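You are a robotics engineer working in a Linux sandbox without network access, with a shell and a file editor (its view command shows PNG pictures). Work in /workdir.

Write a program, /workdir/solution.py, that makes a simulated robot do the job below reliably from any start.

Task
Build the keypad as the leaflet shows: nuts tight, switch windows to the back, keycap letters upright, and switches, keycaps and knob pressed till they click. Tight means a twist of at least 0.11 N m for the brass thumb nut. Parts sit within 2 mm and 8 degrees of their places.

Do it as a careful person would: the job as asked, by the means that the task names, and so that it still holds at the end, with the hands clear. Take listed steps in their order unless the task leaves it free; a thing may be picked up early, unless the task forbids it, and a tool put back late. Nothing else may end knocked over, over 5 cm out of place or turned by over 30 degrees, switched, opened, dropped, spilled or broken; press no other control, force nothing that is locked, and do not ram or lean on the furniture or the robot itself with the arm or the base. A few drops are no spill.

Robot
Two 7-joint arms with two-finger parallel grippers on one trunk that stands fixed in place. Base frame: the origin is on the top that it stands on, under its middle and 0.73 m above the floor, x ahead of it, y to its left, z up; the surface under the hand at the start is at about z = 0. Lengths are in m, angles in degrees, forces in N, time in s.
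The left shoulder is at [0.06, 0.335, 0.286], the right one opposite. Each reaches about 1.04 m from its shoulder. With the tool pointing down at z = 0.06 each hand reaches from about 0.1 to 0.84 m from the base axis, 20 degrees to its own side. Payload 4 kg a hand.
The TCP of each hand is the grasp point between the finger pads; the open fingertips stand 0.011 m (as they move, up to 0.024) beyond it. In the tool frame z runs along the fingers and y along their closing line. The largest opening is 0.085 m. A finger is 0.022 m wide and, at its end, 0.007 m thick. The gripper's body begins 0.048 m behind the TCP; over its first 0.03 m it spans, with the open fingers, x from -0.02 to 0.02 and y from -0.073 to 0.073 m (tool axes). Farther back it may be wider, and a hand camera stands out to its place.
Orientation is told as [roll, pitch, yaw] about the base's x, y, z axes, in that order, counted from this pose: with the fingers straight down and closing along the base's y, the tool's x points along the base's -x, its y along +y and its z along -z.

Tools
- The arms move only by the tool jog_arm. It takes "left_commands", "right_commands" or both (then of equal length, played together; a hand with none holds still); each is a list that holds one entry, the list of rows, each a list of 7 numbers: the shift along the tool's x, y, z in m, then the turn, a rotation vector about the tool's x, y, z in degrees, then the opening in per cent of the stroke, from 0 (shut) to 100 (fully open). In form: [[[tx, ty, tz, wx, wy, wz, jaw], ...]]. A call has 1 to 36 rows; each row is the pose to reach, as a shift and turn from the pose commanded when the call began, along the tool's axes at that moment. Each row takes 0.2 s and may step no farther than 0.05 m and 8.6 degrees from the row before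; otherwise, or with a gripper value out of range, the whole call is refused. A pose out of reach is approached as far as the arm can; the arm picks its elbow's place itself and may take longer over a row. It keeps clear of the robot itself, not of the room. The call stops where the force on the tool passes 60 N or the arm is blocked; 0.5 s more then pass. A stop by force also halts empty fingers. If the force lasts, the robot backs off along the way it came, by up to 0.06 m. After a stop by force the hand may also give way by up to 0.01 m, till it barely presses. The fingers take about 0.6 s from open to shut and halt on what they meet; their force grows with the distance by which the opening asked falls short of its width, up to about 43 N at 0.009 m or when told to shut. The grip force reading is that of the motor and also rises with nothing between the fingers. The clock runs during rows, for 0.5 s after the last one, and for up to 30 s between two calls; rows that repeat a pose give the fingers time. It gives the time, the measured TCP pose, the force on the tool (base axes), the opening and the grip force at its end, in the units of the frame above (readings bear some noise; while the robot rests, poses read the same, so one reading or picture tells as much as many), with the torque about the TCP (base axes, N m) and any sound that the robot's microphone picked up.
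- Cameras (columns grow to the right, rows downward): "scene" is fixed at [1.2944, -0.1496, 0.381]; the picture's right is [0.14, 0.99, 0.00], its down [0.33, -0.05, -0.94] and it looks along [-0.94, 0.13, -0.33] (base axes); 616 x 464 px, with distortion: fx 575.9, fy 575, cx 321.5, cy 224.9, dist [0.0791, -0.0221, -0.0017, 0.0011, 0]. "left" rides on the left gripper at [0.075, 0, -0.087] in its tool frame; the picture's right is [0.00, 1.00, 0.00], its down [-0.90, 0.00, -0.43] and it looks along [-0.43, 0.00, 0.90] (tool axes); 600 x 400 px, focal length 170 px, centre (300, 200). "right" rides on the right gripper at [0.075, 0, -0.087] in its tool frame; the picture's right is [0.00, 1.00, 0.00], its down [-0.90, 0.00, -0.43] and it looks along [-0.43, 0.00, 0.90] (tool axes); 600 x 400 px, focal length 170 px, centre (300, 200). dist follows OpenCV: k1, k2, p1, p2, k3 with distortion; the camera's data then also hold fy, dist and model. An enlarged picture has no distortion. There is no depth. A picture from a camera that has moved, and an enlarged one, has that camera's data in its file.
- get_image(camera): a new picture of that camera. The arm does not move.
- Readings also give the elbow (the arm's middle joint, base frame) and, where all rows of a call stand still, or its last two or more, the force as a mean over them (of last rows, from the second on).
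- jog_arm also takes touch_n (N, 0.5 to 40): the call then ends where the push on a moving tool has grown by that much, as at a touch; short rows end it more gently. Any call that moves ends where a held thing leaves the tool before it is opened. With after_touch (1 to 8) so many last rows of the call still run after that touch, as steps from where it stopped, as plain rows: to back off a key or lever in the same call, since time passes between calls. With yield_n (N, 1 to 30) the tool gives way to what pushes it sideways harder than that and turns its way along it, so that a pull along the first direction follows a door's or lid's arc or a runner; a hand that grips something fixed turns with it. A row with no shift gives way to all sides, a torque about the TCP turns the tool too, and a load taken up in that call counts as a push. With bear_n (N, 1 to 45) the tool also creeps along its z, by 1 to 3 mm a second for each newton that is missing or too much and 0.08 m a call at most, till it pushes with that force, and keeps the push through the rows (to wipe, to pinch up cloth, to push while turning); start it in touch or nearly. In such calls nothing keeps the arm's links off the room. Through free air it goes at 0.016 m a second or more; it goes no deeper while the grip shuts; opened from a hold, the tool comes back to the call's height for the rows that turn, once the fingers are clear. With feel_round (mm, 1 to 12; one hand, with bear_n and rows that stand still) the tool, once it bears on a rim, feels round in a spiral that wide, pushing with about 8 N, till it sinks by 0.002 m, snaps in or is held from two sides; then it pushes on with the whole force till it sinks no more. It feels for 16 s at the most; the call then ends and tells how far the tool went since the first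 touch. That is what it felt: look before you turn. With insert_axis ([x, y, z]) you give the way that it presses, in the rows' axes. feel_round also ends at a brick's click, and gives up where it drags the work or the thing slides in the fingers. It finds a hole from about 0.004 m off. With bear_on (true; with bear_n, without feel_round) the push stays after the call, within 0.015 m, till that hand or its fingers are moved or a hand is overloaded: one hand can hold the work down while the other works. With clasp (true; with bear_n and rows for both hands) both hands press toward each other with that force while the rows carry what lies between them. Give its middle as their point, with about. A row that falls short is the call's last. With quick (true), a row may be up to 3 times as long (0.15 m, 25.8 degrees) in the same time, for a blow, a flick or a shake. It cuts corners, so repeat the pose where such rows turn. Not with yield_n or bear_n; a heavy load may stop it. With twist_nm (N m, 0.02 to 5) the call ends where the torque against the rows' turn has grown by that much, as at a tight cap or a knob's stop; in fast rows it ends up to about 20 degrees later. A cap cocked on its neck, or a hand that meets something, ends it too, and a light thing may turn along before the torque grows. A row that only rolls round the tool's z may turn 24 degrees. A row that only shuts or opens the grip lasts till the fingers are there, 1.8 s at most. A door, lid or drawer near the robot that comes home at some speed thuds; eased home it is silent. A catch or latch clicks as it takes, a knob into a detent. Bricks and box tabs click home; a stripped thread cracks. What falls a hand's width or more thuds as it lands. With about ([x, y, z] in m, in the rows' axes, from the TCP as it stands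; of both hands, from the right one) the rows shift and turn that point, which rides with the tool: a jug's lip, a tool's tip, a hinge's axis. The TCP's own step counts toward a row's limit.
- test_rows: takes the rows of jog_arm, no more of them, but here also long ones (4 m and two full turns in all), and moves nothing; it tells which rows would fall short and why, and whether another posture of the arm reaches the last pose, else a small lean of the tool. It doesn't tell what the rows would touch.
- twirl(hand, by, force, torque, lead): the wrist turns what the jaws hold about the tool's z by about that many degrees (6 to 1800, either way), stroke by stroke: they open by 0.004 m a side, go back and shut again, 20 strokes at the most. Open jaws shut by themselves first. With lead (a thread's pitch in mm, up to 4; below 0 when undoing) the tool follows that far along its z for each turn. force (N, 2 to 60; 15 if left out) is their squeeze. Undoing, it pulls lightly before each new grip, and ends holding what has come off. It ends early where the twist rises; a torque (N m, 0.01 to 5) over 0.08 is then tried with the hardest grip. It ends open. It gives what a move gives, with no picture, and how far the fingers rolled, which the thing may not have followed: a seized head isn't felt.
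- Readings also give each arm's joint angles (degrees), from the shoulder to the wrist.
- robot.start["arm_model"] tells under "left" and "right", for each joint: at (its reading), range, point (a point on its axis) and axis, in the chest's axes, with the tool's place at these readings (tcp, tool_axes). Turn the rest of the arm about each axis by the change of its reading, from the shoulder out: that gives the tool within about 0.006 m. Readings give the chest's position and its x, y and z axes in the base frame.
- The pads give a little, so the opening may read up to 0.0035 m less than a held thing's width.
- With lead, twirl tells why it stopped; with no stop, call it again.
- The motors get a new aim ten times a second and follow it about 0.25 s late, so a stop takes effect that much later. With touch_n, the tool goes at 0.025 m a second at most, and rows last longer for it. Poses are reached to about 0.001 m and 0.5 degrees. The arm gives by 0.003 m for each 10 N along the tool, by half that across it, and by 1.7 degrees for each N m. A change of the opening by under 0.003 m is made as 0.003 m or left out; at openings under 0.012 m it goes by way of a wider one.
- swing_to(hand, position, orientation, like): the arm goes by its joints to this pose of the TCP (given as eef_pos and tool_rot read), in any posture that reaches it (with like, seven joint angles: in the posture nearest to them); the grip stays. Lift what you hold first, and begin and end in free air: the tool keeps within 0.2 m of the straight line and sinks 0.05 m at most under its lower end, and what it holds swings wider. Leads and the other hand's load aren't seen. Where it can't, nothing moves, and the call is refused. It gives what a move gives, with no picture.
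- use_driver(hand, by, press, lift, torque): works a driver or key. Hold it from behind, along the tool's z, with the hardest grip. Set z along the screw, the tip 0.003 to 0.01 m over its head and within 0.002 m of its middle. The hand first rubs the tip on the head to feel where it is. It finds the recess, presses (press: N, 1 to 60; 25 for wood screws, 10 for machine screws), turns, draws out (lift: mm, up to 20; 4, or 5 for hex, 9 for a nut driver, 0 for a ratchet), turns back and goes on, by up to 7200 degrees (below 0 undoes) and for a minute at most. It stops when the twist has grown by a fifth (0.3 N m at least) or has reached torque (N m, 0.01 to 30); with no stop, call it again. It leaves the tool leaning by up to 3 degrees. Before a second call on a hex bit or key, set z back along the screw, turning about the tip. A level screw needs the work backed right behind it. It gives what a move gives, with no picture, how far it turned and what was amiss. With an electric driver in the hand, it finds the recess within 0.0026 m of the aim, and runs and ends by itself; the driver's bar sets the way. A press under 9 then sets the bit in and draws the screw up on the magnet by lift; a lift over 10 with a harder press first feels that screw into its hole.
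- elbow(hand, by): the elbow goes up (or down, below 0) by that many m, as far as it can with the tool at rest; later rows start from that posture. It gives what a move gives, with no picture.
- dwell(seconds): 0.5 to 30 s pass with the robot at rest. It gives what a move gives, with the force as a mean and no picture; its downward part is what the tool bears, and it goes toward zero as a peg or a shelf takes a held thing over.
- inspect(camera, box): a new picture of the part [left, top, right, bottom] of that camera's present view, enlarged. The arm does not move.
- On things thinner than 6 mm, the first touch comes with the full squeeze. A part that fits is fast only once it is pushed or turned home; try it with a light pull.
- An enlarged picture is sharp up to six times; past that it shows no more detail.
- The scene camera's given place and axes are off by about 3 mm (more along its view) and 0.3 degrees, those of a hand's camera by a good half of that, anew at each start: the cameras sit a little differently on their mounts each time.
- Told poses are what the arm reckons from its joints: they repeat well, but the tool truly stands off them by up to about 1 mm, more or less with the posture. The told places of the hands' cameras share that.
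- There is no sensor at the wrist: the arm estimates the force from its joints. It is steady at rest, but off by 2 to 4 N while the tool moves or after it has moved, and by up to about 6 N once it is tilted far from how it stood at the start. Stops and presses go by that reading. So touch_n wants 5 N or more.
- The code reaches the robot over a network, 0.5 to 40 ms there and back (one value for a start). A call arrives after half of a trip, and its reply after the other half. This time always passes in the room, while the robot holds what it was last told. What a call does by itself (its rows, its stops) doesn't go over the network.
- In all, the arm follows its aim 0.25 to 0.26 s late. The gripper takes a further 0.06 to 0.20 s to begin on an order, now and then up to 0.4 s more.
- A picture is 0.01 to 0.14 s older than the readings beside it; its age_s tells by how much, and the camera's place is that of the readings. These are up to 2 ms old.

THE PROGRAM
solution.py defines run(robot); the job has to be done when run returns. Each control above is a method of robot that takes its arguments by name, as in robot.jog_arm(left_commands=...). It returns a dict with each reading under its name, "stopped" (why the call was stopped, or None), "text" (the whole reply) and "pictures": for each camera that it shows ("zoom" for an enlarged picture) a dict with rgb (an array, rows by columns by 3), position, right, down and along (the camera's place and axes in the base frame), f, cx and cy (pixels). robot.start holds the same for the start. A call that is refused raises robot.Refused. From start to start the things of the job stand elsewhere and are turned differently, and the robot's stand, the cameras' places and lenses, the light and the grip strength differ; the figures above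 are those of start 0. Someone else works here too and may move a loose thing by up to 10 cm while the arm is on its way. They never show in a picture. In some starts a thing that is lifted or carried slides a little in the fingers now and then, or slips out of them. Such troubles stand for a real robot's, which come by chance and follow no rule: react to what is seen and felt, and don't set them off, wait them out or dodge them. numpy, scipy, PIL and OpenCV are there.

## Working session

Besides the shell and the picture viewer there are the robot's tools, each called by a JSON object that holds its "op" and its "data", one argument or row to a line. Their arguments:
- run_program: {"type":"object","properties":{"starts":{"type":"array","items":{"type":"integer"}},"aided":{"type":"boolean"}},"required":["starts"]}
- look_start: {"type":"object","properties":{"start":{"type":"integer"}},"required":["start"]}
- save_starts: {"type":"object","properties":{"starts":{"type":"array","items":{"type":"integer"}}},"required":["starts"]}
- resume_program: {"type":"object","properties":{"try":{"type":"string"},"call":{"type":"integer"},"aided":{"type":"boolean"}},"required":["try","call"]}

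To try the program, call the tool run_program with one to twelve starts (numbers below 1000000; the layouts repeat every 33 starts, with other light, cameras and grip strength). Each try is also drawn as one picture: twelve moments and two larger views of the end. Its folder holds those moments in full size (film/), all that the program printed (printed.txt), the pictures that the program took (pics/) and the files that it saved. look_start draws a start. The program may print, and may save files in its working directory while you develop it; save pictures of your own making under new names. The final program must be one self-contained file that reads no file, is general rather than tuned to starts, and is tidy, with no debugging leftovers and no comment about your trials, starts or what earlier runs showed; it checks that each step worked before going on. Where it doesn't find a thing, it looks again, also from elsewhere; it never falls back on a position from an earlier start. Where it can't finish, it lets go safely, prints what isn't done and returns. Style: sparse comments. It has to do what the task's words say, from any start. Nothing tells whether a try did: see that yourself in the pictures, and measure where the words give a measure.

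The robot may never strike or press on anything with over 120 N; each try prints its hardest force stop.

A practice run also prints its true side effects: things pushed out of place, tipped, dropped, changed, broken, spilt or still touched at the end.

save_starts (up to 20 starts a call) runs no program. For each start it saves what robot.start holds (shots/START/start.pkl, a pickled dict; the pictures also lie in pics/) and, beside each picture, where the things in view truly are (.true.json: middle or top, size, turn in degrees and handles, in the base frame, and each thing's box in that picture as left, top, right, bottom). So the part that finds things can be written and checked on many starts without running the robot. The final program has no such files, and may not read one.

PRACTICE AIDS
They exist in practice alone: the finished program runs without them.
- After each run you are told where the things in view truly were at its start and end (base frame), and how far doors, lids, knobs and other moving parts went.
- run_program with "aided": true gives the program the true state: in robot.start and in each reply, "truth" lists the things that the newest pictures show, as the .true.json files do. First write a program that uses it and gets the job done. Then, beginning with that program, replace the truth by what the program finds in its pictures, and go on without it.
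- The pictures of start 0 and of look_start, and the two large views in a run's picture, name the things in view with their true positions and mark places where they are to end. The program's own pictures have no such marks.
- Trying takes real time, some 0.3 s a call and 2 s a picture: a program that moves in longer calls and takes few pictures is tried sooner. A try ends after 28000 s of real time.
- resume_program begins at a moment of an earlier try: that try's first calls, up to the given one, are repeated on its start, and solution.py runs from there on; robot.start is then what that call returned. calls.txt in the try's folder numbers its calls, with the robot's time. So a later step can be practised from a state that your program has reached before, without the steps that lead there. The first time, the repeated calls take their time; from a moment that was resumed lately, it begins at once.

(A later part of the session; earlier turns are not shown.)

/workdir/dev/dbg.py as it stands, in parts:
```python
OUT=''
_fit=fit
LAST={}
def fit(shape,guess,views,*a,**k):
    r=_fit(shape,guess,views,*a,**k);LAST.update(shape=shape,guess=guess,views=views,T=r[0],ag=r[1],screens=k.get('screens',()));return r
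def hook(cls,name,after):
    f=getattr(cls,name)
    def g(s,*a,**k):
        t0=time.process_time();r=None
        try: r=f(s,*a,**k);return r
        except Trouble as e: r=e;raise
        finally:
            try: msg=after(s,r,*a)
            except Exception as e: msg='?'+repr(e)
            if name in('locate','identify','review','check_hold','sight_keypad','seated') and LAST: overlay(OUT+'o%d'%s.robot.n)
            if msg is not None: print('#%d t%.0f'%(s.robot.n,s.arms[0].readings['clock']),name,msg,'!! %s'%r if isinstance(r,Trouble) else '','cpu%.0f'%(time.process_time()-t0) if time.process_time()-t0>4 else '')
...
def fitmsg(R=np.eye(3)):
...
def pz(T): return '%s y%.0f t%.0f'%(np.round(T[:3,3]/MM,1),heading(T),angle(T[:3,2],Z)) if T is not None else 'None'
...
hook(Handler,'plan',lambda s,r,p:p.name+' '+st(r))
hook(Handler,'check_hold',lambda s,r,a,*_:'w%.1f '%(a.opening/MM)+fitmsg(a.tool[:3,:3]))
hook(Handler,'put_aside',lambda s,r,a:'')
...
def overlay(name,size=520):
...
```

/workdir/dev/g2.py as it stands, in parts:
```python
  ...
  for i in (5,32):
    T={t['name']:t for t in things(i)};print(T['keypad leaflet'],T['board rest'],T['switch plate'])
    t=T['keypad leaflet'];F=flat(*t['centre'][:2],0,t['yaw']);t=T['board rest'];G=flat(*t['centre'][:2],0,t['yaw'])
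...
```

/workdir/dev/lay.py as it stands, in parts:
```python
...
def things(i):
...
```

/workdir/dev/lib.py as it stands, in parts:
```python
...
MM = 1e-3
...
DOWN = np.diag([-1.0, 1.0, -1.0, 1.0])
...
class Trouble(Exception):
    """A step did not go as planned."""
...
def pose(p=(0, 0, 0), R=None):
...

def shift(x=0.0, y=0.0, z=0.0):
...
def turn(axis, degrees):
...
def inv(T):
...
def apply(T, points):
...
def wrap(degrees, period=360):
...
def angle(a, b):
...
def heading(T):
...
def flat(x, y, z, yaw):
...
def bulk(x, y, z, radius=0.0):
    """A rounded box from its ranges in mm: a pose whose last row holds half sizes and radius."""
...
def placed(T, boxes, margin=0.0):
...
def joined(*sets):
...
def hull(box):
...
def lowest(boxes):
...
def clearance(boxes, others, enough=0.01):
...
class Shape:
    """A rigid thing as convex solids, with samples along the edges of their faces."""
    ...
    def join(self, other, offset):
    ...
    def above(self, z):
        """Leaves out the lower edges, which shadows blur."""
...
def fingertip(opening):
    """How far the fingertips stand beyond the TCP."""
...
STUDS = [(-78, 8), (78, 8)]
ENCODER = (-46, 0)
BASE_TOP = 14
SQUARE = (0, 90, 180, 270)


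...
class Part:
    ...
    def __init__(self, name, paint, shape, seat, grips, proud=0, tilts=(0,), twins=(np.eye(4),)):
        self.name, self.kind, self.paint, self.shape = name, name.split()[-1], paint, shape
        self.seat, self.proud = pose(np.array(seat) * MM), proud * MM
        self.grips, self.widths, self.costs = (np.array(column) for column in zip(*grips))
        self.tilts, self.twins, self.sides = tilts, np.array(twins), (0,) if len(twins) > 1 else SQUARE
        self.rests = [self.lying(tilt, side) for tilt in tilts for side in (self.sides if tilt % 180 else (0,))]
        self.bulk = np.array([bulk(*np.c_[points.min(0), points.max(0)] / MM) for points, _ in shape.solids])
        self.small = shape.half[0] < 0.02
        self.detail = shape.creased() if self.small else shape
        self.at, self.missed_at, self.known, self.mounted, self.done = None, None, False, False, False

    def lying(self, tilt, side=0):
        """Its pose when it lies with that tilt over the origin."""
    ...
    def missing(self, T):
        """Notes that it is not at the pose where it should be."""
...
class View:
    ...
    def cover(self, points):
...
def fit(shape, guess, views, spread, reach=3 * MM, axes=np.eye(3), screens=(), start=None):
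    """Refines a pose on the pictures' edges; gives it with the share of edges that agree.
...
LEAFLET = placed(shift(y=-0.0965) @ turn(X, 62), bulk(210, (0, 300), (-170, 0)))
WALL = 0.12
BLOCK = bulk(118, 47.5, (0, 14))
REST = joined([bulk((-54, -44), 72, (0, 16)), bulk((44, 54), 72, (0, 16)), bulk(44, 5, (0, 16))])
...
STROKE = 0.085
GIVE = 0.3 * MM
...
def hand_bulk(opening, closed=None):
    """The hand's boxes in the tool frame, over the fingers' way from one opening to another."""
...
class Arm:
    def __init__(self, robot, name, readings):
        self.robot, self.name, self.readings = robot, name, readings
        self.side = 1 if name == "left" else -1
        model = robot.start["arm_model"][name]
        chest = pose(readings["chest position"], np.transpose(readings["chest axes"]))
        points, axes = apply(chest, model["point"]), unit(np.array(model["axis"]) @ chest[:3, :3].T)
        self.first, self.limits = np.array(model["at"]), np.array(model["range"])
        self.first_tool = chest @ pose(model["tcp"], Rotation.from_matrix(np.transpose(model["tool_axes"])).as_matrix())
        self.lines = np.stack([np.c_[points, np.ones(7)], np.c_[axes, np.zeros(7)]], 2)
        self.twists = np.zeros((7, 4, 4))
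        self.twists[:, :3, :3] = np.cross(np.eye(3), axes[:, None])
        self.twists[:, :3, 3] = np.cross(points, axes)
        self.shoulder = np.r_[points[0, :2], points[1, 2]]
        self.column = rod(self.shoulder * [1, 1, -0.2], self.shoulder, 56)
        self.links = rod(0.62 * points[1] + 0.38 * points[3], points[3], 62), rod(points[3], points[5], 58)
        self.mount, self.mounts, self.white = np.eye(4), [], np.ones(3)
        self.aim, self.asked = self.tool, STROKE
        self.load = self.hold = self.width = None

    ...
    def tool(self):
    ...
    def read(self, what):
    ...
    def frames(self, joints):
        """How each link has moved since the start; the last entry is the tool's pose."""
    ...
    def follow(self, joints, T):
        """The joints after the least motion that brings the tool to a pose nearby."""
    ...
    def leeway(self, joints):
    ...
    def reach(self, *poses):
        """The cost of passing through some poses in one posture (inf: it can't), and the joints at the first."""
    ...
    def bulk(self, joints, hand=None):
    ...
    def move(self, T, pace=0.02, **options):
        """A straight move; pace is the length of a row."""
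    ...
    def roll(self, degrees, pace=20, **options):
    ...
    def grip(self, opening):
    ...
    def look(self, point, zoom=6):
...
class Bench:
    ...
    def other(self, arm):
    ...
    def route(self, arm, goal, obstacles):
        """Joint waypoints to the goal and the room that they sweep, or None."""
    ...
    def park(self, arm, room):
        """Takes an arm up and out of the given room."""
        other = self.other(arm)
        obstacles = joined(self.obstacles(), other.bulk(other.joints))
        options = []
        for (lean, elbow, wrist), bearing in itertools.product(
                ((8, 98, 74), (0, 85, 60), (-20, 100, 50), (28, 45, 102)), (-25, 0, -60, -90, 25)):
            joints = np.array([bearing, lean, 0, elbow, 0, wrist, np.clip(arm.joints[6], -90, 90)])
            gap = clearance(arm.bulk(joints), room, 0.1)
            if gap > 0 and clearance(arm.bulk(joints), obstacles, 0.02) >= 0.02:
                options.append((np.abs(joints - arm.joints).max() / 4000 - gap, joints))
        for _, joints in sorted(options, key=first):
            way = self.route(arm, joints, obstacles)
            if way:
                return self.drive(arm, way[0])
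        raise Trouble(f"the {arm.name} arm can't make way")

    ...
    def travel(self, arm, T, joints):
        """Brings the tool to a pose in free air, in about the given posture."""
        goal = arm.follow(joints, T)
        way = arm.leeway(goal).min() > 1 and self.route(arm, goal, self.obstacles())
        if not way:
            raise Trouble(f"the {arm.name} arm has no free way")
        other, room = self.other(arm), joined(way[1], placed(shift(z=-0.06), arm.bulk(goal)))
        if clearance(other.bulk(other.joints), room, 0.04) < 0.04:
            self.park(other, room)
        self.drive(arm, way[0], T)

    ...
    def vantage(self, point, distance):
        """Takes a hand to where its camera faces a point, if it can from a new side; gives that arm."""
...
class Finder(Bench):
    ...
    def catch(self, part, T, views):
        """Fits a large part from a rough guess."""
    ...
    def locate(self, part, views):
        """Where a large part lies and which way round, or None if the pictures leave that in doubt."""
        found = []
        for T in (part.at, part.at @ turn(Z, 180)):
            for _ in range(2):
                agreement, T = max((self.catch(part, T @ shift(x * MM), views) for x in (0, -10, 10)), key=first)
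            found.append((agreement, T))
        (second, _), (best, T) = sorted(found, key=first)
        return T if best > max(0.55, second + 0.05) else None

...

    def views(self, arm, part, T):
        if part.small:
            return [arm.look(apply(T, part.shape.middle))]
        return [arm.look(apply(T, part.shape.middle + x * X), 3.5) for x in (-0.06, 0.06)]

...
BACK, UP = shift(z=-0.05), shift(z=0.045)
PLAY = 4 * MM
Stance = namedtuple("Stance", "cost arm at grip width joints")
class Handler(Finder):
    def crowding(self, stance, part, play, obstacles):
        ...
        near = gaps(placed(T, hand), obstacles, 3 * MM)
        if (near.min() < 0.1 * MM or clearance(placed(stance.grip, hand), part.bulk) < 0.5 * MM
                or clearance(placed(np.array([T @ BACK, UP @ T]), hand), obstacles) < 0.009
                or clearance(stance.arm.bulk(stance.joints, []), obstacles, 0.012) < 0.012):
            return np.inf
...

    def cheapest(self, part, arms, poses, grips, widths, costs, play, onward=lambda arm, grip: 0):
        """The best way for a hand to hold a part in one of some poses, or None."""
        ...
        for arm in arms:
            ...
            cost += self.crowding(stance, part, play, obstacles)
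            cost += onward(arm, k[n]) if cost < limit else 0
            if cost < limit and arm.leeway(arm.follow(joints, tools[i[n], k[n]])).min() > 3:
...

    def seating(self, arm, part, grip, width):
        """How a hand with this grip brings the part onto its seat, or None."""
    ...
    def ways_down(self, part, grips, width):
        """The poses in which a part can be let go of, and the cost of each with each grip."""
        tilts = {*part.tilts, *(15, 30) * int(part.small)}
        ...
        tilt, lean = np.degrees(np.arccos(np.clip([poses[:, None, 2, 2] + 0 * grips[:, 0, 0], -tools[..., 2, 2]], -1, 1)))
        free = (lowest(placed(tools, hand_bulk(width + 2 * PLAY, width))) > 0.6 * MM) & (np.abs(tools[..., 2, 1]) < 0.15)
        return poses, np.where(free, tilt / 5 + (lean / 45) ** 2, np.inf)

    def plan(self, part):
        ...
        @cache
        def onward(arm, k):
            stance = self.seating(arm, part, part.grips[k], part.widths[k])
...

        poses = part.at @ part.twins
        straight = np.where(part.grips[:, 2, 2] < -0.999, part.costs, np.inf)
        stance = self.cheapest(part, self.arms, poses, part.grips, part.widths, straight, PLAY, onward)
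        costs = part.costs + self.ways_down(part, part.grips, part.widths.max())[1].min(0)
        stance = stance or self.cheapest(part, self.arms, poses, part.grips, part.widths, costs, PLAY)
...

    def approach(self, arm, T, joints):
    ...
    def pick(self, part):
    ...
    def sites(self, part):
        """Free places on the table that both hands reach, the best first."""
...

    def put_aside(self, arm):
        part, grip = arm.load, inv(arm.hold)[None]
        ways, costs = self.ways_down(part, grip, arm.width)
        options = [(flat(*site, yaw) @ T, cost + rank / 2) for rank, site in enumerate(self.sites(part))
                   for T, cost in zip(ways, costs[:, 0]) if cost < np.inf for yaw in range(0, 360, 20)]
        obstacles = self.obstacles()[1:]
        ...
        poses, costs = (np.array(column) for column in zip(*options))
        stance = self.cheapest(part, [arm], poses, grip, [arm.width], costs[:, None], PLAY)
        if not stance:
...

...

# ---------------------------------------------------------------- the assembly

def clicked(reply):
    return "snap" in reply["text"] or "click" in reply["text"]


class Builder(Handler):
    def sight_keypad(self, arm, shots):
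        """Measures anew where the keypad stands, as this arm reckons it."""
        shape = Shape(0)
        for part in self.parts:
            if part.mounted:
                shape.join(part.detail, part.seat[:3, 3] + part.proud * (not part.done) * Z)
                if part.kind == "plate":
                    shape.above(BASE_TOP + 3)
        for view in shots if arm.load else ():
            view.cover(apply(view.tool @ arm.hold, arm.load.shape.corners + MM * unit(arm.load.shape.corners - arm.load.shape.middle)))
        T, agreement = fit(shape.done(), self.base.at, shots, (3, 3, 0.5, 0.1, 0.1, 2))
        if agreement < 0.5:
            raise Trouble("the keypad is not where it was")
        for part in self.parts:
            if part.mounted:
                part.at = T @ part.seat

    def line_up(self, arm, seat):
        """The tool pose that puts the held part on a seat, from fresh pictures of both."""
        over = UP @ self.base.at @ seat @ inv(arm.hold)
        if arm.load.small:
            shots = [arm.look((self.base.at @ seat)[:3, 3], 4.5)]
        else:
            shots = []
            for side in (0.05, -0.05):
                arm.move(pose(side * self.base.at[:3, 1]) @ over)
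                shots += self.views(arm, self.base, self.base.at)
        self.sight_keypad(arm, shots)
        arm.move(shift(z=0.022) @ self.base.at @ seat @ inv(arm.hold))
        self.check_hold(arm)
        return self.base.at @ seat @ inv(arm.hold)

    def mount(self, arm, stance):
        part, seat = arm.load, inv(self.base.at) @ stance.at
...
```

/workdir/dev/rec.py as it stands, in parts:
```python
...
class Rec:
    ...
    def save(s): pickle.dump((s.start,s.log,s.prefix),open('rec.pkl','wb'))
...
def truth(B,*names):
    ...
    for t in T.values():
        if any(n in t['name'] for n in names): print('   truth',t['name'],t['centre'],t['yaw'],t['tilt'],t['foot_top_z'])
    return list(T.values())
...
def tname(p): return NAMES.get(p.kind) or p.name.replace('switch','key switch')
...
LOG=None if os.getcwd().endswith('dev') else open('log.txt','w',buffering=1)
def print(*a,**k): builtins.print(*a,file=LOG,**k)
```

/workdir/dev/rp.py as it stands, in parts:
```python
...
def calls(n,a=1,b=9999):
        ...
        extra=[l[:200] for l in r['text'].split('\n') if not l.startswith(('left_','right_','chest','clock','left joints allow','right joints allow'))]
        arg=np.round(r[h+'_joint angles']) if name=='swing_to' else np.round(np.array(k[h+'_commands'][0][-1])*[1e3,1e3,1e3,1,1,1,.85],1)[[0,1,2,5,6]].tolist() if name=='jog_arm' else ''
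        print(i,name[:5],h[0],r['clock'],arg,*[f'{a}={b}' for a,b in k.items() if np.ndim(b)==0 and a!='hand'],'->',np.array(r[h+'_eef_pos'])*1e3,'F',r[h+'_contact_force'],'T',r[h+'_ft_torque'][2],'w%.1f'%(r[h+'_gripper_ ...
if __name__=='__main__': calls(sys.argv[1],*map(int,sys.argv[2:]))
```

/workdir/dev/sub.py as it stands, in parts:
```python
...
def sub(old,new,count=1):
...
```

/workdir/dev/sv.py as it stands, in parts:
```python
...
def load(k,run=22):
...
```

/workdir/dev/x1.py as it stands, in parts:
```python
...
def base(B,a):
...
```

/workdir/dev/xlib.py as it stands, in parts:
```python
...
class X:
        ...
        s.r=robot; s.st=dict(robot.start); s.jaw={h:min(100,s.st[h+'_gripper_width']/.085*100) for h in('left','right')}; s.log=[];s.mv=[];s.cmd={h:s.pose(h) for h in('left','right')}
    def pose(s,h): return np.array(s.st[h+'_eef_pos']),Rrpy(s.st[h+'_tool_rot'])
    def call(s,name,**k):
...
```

```bash
cd /workdir/dev; python3 - <<'P'
from sub import *
sub('''        return [arm.look(apply(T, part.shape.middle + x * X), 3.5) for x in (-0.06, 0.06)]''','''        return [arm.look(apply(T, part.shape.middle + x * X), 3.5) for x in (-0.07, 0, 0.07)]''')
sub('''    def views(self, arm, part, T):
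        if part.small:
            return [arm.look(apply(T, part.shape.middle))]''','''    def views(self, arm, part, T, zoom=6):
        if part.small:
            return [arm.look(apply(T, part.shape.middle), zoom)]''')
sub('''            for _ in range(2):
                agreement, T = max((self.catch(part, T @ shift(x * MM), views) for x in (0, -10, 10)), key=first)
''','''            for step in (0.01, 0.005):
                agreement, T = max((self.catch(part, T @ shift(x), views) for x in (0, -step, step)), key=first)
''')
sub('''        way = arm.leeway(goal).min() > 1 and self.route(arm, goal, self.obstacles())
''','''        other = self.other(arm)
        obstacles = joined(self.obstacles(), placed(np.eye(4), other.bulk(other.joints), 5 * MM) if other.busy else [])
        way = arm.leeway(goal).min() > 1 and self.route(arm, goal, obstacles)
''')
sub('''        other, room = self.other(arm), joined(way[1], placed(shift(z=-0.06), arm.bulk(goal)))
        if clearance(''','''        room = joined(way[1], placed(shift(z=-0.06), arm.bulk(goal)))
        if not other.busy and clearance(''')
sub('self.aim, self.asked = self.tool, STROKE','self.aim, self.asked, self.busy = self.tool, STROKE, False')
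sub('''        if (near.min() < 0.1 * MM or clearance(placed(stance.grip, hand), part.bulk) < 0.5 * MM
''','''        if (near.min() < 0.1 * MM or not stance.arm.load and clearance(placed(stance.grip, hand), part.bulk) < 0.5 * MM
''')
sub('onward=lambda arm, grip: 0','onward=lambda arm, i, k: 0')
sub('onward(arm, k[n])','onward(arm, i[n], k[n])')
sub('''        def onward(arm, k):''','''        def seating(arm, k):''')
sub('''straight, PLAY, onward)''','''straight, PLAY,
                               lambda arm, i, k: seating(arm, k))''')
sub('''    def put_aside(self, arm):''','''    def put_aside(self, arm, suits=lambda T: True):''')
sub('''costs[:, None], PLAY)''','''costs[:, None], PLAY,
                               lambda arm, i, k: 0 if suits(poses[i]) else np.inf)''')
sub('''        free = (lowest(placed(tools, hand_bulk(width + 2 * PLAY, width))) > 0.6 * MM) & (np.abs(tools[..., 2, 1]) < 0.15)
        return poses, np.where(free, tilt / 5 + (lean / 45) ** 2, np.inf)''','''        fall = np.maximum(0.7 * MM - lowest(placed(tools, hand_bulk(width + 2 * PLAY, width))), 0)
        level = np.abs(tools[..., 2, 1]) < 0.15
        return poses, fall, np.where(level & (fall < 4 * MM), tilt / 5 + (lean / 45) ** 2 + fall / MM, np.inf)''')
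sub('''and the cost of each with each grip."""''','''and for each with each grip how far it would fall and the cost."""''')
sub('part.widths.max())[1].min(0)','part.widths.max())[2].min(0)')
sub('ways, costs = self.ways_down','ways, falls, costs = self.ways_down')
sub('''(flat(*site, yaw) @ T, cost + rank / 2)''','''(flat(*site[:2], fall, yaw) @ T, cost + rank / 2)''')
sub('for T, cost in zip(ways, costs[:, 0]) if','for T, (fall,), (cost,) in zip(ways, falls, costs) if')
sub('''        self.small = shape.half[0] < 0.02
''','''        self.straight = self.grips[:, 2, 2] < -0.999
        self.small = shape.half[0] < 0.02
''')
sub('np.where(part.grips[:, 2, 2] < -0.999,','np.where(part.straight,')
open('src/60_build.py','w').write('''# ---------------------------------------------------------------- the assembly

TIGHT = 0.15


def clicked(reply):
    return any("snap" in line or "click" in line for line in reply["text"].splitlines() if line.startswith("heard"))


class Builder(Handler):
    def sight_keypad(self, arm, views, without=None):
        """Measures anew where the keypad stands, as this arm reckons it; gives its shape."""
        shape, screens = Shape(0), []
        for part in self.parts:
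            if part.done and part is not without:
                shape.join(part.detail, part.seat[:3, 3])
                if part.kind == "plate":
                    shape.above(BASE_TOP + 3)
            elif part.mounted:
                screens += [(part.shape, shift(z=z) @ part.at) for z in (0, part.proud)]
        shape.done()
        for view in views if arm.load else ():
            for box in placed(view.tool @ arm.hold, arm.load.bulk, MM):
                view.cover(hull(box))
        best = 0, None
        for x, y in ((0, 0), (0, 2), (0, -2), (2, 0), (-2, 0), (4, 4), (4, -4), (-4, 4), (-4, -4)):
            if best[0] < (0.85 if abs(x) < 4 else 0.7):
                best = max(best, fit(shape, self.base.at, views, (3, 3, 0.5, 0.1, 0.1, 2), 2 * MM, screens=screens,
                                     start=self.base.at @ shift(x * MM, y * MM))[::-1], key=first)
        if best[0] < 0.5:
            raise Trouble("the keypad is not where it was")
        for part in self.parts:
            if part.mounted:
                part.at = best[1] @ part.seat
        return shape

    def height(self, arm, part):
        """How far a mounted part is seen to stand over its seat."""
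        views = self.views(arm, part, part.at, 4.5)
        screens = [(self.sight_keypad(arm, views, part), self.base.at)]
        agreement, T = max((fit(part.detail, shift(z=z) @ part.at, views, (0.2, 0.2, 2, 0.5, 0.5, 2), MM, screens=screens)[::-1]
                            for z in np.linspace(0, part.proud, 3)), key=first)
        if agreement < 0.4:
            raise part.missing(part.at)
        return (T - part.at)[2, 3]

    def line_up(self, arm, seat):
        """The tool pose that puts the held part on a seat, from fresh pictures of both."""
        over = UP @ self.base.at @ seat @ inv(arm.hold)
        if arm.load.small:
            views = self.views(arm, arm.load, self.base.at @ seat, 4.5)
        else:
            views = []
            for side in (0.055, -0.045):
                arm.move(pose(side * self.base.at[:3, 1]) @ over)
                views += [arm.look(apply(self.base.at, np.array([*stud, 20]) * MM), 4) for stud in STUDS]
        self.sight_keypad(arm, views)
        arm.move(shift(z=0.025) @ self.base.at @ seat @ inv(arm.hold))
        self.check_hold(arm)
        return self.base.at @ seat @ inv(arm.hold)

    def lower(self, arm, goal):
        """Lets the held part down until it stands ready; where it rides on a rim, rubs it round. Tells whether it clicked."""
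        proud, top, rubbing = arm.load.proud, 0.023, []
        for radius in (MM, 1.6 * MM, 0):
            way = rubbing + [shift(z=z) for z in np.linspace(top, proud - 2.5 * MM, 12)]
            reply = arm.jog([step @ goal for step in way], touch_n=15)
            height = (arm.tool - goal)[2, 3]
            if height < proud + MM:
                return clicked(reply)
            top, phases = height - 2 * MM, np.linspace(0, np.pi, 24)
            rubbing = [pose([*radius * np.sin(a) * np.array([np.cos(6 * a), np.sin(6 * a)]), height - MM * (1 + a / np.pi)])
                       for a in phases]
        return None

    def mount(self, arm, stance):
        part, seat = arm.load, inv(self.base.at) @ stance.at
        self.approach(arm, UP @ stance.at @ stance.grip, stance.joints)
        for _ in range(3):
            goal = self.line_up(arm, seat)
            heard = self.lower(arm, goal)
            if heard is not None:
                break
            arm.move(UP @ goal, 0.008)
        else:
            raise Trouble(f"the {part.name} does not go in")
        done = not part.proud or part.kind != "nut" and (heard or self.press(arm, goal))
        arm.move(shift(z=(arm.tool - goal)[2, 3]) @ goal, 0.003)
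        self.let_go(arm, self.base.at @ part.seat, MM if part.small else PLAY)
        part.mounted = True
        part.done = self.height(arm, part) < 1.5 * MM and done

    def press(self, arm, goal):
        return any(clicked(arm.move(shift(z=-GIVE * force) @ goal, 0.0015)) for force in (15, 25, 35, 45, 55))

    def poking(self, part, arms, points, leans):
        """How shut fingers can stand on a part at one of some points, or None."""
        tools = np.array([turn(Z, bearing) @ turn(Y, lean) @ turn(Z, yaw) @ DOWN @ shift(z=-fingertip(0))
                          for lean in leans for bearing in range(0, 360 if lean else 1, 45) for yaw in SQUARE])
        tools[:, 2, 3] += 0.6 * MM - lowest(placed(tools, hand_bulk(2 * MM)))
        grips = np.concatenate([pose(point) @ tools for point in points])
        return self.cheapest(part, arms, part.at[None], grips, np.zeros(len(grips)), 10 * (1 + grips[:, 2, 2]), MM)

    def poke(self, stance):
        stance.arm.grip(0)
        self.approach(stance.arm, UP @ stance.at @ stance.grip, stance.joints)
        stance.arm.move(shift(z=4 * MM) @ stance.at @ stance.grip, 0.005, touch_n=15)
        return shift(z=-0.6 * MM) @ stance.at @ stance.grip

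    def push_home(self, part):
        stance = self.poking(part, self.arms, [2 * part.shape.half[2] * Z], [0])
        if not stance:
            raise Trouble(f"no hand can press the {part.name}")
        goal = self.poke(stance)
        heard = self.press(stance.arm, goal)
        stance.arm.move(UP @ goal, 0.008)
        part.done = self.height(stance.arm, part) < (1.5 * MM if heard else part.proud / 2)

    def turning(self, nut):
        """A stance to turn the nut in, half a stroke, and a stance for the other hand to hold the keypad down; or None."""
        yaws, width, options = np.arange(0, 360, 15), nut.widths[0], []
        grips = np.array([shift(z=0.006 + fingertip(width)) @ turn(Z, yaw) @ DOWN for yaw in yaws])
        tools, hand = np.array([nut.at @ grips, UP @ nut.at @ grips]), hand_bulk(width + 2 * PLAY, width)
        free = [clearance(placed(T, hand), self.obstacles(nut)) > 2 * MM for T in tools.swapaxes(0, 1)]
        room = np.min(np.where(free, 105, np.minimum(np.abs(wrap(yaws[:, None] - yaws)), 105)), 1) - 15
        for arm in self.arms:
            cost, joints = arm.reach(*tools)
            half = np.minimum(room, arm.leeway(joints)[:, 6] - 25)
            cost += np.abs(joints - arm.joints).max(-1) / 200 - half / 15
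            options += [(Stance(c, arm, nut.at, grip, width, q), h) for c, grip, q, h in zip(cost, grips, joints, half)
                        if c < np.inf and h >= 45]
        far_end = np.array([-70 * np.sign(nut.seat[0, 3]), -14, 5]) * MM
        for stance, half in sorted(options, key=lambda option: option[0].cost):
            swept = stance.arm.bulk(stance.joints + np.outer(np.linspace(-half, half, 9), np.eye(7)[6]), hand)
            self.fixtures["hand"] = joined(placed(np.array([np.eye(4), UP]), swept, 0.02))
            holding = self.poking(self.parts[2], [self.other(stance.arm)], [far_end], (0, 15, 30))
            del self.fixtures["hand"]
            if holding:
                return stance, half, holding
        return None

    def screw(self, nut):
        plan = self.turning(nut)
        if not plan:
            raise Trouble(f"no hand can turn the {nut.name}")
        (_, arm, _, grip, width, joints), half, holding = plan
        rest = self.poke(holding)
        holding.arm.move(shift(z=-20 * GIVE) @ rest, 0.002)
        holding.arm.busy = True
        arm.grip(width + 2 * PLAY)
        self.approach(arm, UP @ nut.at @ grip, joints)
        height = self.height(arm, nut)
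        for _ in range(3):
            arm.move(nut.at @ grip, 0.005, touch_n=15)
            arm.roll(half)
            for _ in range(int(height / PITCH * 180 / half) + 4):
                if self.stroke(arm, width - 5 * MM, 2 * half, 20) > 0.1:
                    break
            twist = self.stroke(arm, 0, 30, 5)
            arm.move(UP @ arm.aim)
            height = self.height(arm, nut)
            arm.move(UP @ nut.at @ grip)
            nut.done = twist > TIGHT and height < 0.8 * MM
            if nut.done:
                break
        holding.arm.move(UP @ rest, 0.008)
        holding.arm.busy = False

    def stroke(self, arm, opening, degrees, pace):
        """Reaches back, turns the nut and lets go; gives the twist that it took at the end."""
        wide = arm.asked
        arm.roll(-degrees)
        arm.grip(opening)
        arm.roll(degrees, pace)
        loaded = arm.read("ft_torque")[2]
        arm.grip(wide)
        return loaded - arm.read("ft_torque")[2]

    def workable(self, T):
        """Whether the hands could do every step with the base at this pose."""
        kept = [part.at for part in self.parts], self.fixtures
        self.fixtures = {name: placed(np.eye(4), boxes, 5 * MM * (name not in ("block", "rest")))
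                         for name, boxes in self.fixtures.items()}
        self.base.at, fine = T, True
        for part in self.parts[1:]:
            fine = fine and any(self.seating(arm, part, part.grips[k], part.widths[k])
                                for k in np.flatnonzero(part.straight & (part.costs < 2.5)) for arm in self.arms)
            part.at = T @ part.seat
            fine = fine and (part.kind != "nut" or self.turning(part))
        for part, at in zip(self.parts, kept[0]):
            part.at = at
        self.fixtures = kept[1]
        return bool(fine)

    def advance(self, part):
        """Takes the next step with a part."""
        if part.mounted:
            return self.screw(part) if part.kind == "nut" else self.push_home(part)
        self.find(part)
        if part is self.base:
            part.mounted = part.done = self.workable(part.at)
            return None if part.done else self.put_aside(self.pick(part), self.workable)
        arm = self.pick(part)
        stance = self.seating(arm, part, inv(arm.hold), arm.width)
        return self.mount(arm, stance) if stance else self.put_aside(arm)

    def recover(self):
        """Frees the hands and lays down what they hold."""
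        for arm in self.arms:
            arm.busy = False
            if clearance(arm.bulk(arm.joints), self.obstacles()) < 0.008:
                arm.move(UP @ arm.aim if arm.load else arm.aim @ BACK, 0.008)
        for arm in self.arms:
            if arm.load:
                self.put_aside(arm)

    def build(self):
        self.survey()
        for part in self.parts:
            self.tried = []
            for _ in range(5):
                try:
                    self.recover()
                    self.advance(part)
                except (Trouble, self.robot.Refused) as trouble:
                    print(f"{part.name}: {trouble}")
                if part.done:
                    break
            else:
                return
''')
sub('BASE_TOP = 14\n','BASE_TOP = 14\nPITCH = 0.8 * MM\n')
s=open('dbg.py').read()
s=s.replace("'seated')","'height')").replace("overlay(OUT+'o%d'%s.robot.n)","overlay(OUT+'o%d%s'%(s.robot.n,'h'*(name=='height')))")
s=s.replace("r=_fit(shape,guess,views,*a,**k);LAST.update(shape=shape,guess=guess,views=views,T=r[0],ag=r[1],screens=k.get('screens',()));return r","""r=_fit(shape,guess,views,*a,**k)
    if not(LAST and LAST['views'] is views and LAST['shape'] is shape and LAST['ag']>r[1]): LAST.update(shape=shape,guess=guess,views=views,T=r[0],ag=r[1],screens=k.get('screens',()))
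    return r""")
s=s.replace("hook(Handler,'check_hold',lambda s,r,a,*_:'w%.1f '%(a.opening/MM)+fitmsg(a.tool[:3,:3]))","""_ch=Handler.check_hold
def ch(s,a):
    g=a.tool@a.hold;_ch(s,a);T=a.tool@a.hold;LAST.update(shape=a.load.detail,guess=g,T=T,ag=_fit(a.load.detail,T,LAST['views'],[.01]*6)[1])
Handler.check_hold=ch
hook(Handler,'check_hold',lambda s,r,a,*_:'w%.1f '%(a.opening/MM)+fitmsg(a.tool[:3,:3]))
hook(Builder,'height',lambda s,r,a,p:p.name+' %.2f '%(r/MM)+fitmsg())
hook(Builder,'stroke',lambda s,r,a,*_:'%.2f'%r)
hook(Builder,'workable',lambda s,r,T:'%s %s'%(r,pz(T)))""")
open('dbg.py','w').write(s)
P
cat > e.py <<'P'
def run(robot):
    B=Builder(Rec(robot))
    try: B.build()
    except Exception: traceback.print_exc(limit=-3,file=LOG)
    finally:
        print('NOT DONE',[p.name for p in B.parts if not p.done][:2]);B.robot.save()
P
cat > fake.py <<'P'
"""kinematic fake: planner test on all layouts"""
from rp import *
import lib
from lib import *
from lay import things
from cu import tname
import time
class Fake:
    class Refused(Exception): pass
    def __init__(s,k): s.start=pickle.load(open(f'/workdir/shots/{k}/start.pkl','rb'))
def setq(a,q):
    assert np.isfinite(q).all() and a.leeway(q).min()>0,('unreachable',a.name,q)
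    T=a.frames(q)[7];r=a.readings;r[a.name+'_joint angles']=q;r[a.name+'_eef_pos']=T[:3,3];r[a.name+'_tool_rot']=Rotation.from_matrix((T@DOWN)[:3,:3]).as_euler('xyz',degrees=True);a.aim=T
def jog(a,poses,**o):
    for T in poses: setq(a,a.follow(a.joints,T))
    a.readings[a.name+'_gripper_width']=a.width if a.load else a.asked;return dict(stopped=None,text='heard: snap')
def sw(a,q,T=None): a.readings['clock']+=np.abs(q-a.joints).max()/18+1;setq(a,q)
Arm.jog=jog;Arm.swing=sw;Arm.look=lambda *a:None
class FB(Builder):
    def survey(s):
        for a in s.arms: setq(a,np.array([22.5,18,0,75,0,87,-22.]))
    def find(s,p):
        if p.at is None: p.at=s.last;s.spots=[]
        s.vantage(p.middle,.19 if p.small else .24);p.known=True
    def let_go(s,a,T,pl): s.last=T;Builder.let_go(s,a,T,pl)
    def review(s,*a): pass
    def check_hold(s,a): a.readings[a.name+'_gripper_width']=a.width
    def sight_keypad(s,*a): pass
    def height(s,*a): return 0
    def stroke(s,*a): Builder.stroke(s,*a);return 1
    def put_aside(s,a,*x):
        p=a.load;g=inv(a.hold);Builder.put_aside(s,a,*x);t=angle(s.last[:3,2],Z);s.msg.append('%s p%.0f>t%.0f'%(p.name[:9],angle(g[:3,2],-Z),t))
        if t<35: s.last=flat(*s.last[:2,3],0,heading(s.last))
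def make(k):
    B=FB(Fake(k));B.msg=[];T=things(k);B.arms[0].readings['clock']=0
    for t in T:
        P=flat(*t['centre'][:2],0,t['yaw'])
        if t['name']=='keypad leaflet':
            wall=turn(Z,90*round(t['yaw']/90));wall=wall@shift(y=max(wall[:3,1]@P[:3,3]+WALL,B.arms[0].shoulder[1]+.09))
            B.fixtures.update(leaflet=placed(P,LEAFLET,3*MM),wall=placed(wall,bulk(3000,(0,500),(0,2000))))
        if t['name']=='black parts block': B.fixtures['block']=placed(P,BLOCK)
        if t['name']=='board rest': B.fixtures['rest']=placed(P,REST)
    rng=np.random.default_rng(k)
    for p in B.parts:
        t=[t for t in T if t['name']==tname(p)]
        if t:
            t=t[0];T.remove(t);tilt=t['tilt']*p.small
            p.at=flat(*t['centre'][:2],max(t['foot_top_z'][0],0)+.016*(t['tilt']>1 and not p.small),t['yaw'])@p.lying(tilt,0)
    for p in B.parts:
        if p.at is None: p.at=flat(*list(B.sites(p))[2],rng.uniform(0,360))
    return B
def one(k):
    B=make(k);lib.print=lambda m:B.msg.append(m);t0=time.time()
    try: B.build()
    except AssertionError as e:
        import traceback;B.msg.append(str(e)+str([f.name for f in traceback.extract_tb(e.__traceback__)][2:-2]))
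    return '%d cpu%.0f sw%.0f %s %s'%(k,time.time()-t0,B.arms[0].readings['clock'],[p.name for p in B.parts if not p.done][:1],list(dict.fromkeys(B.msg)))
if __name__=='__main__':
    from multiprocessing import Pool
    for r in Pool(2).imap(one,[int(a) for a in sys.argv[1:]] or range(33)): print(r,flush=True)
P
bash build.sh rec.py dbg.py e.py; grep -h -o 'heard.*' ../runs/020*/printed.txt | head -2; time OMP_NUM_THREADS=1 python3 - 31 32 6 30 < fake.py
```

```text
heard: snap']
heard: snap']
31 cpu11 sw270 [] ['blue swit p0>t0']
32 cpu207 sw49 ['base'] ['base: there is no room for the base', 'base p0>t0']
6 cpu23 sw358 [] ['base p0>t0', 'red switc p0>t0', 'yellow ke p20>t0']
30 cpu11 sw244 [] []
real	3m29.368s
user	4m12.645s
sys	0m1.986s
```

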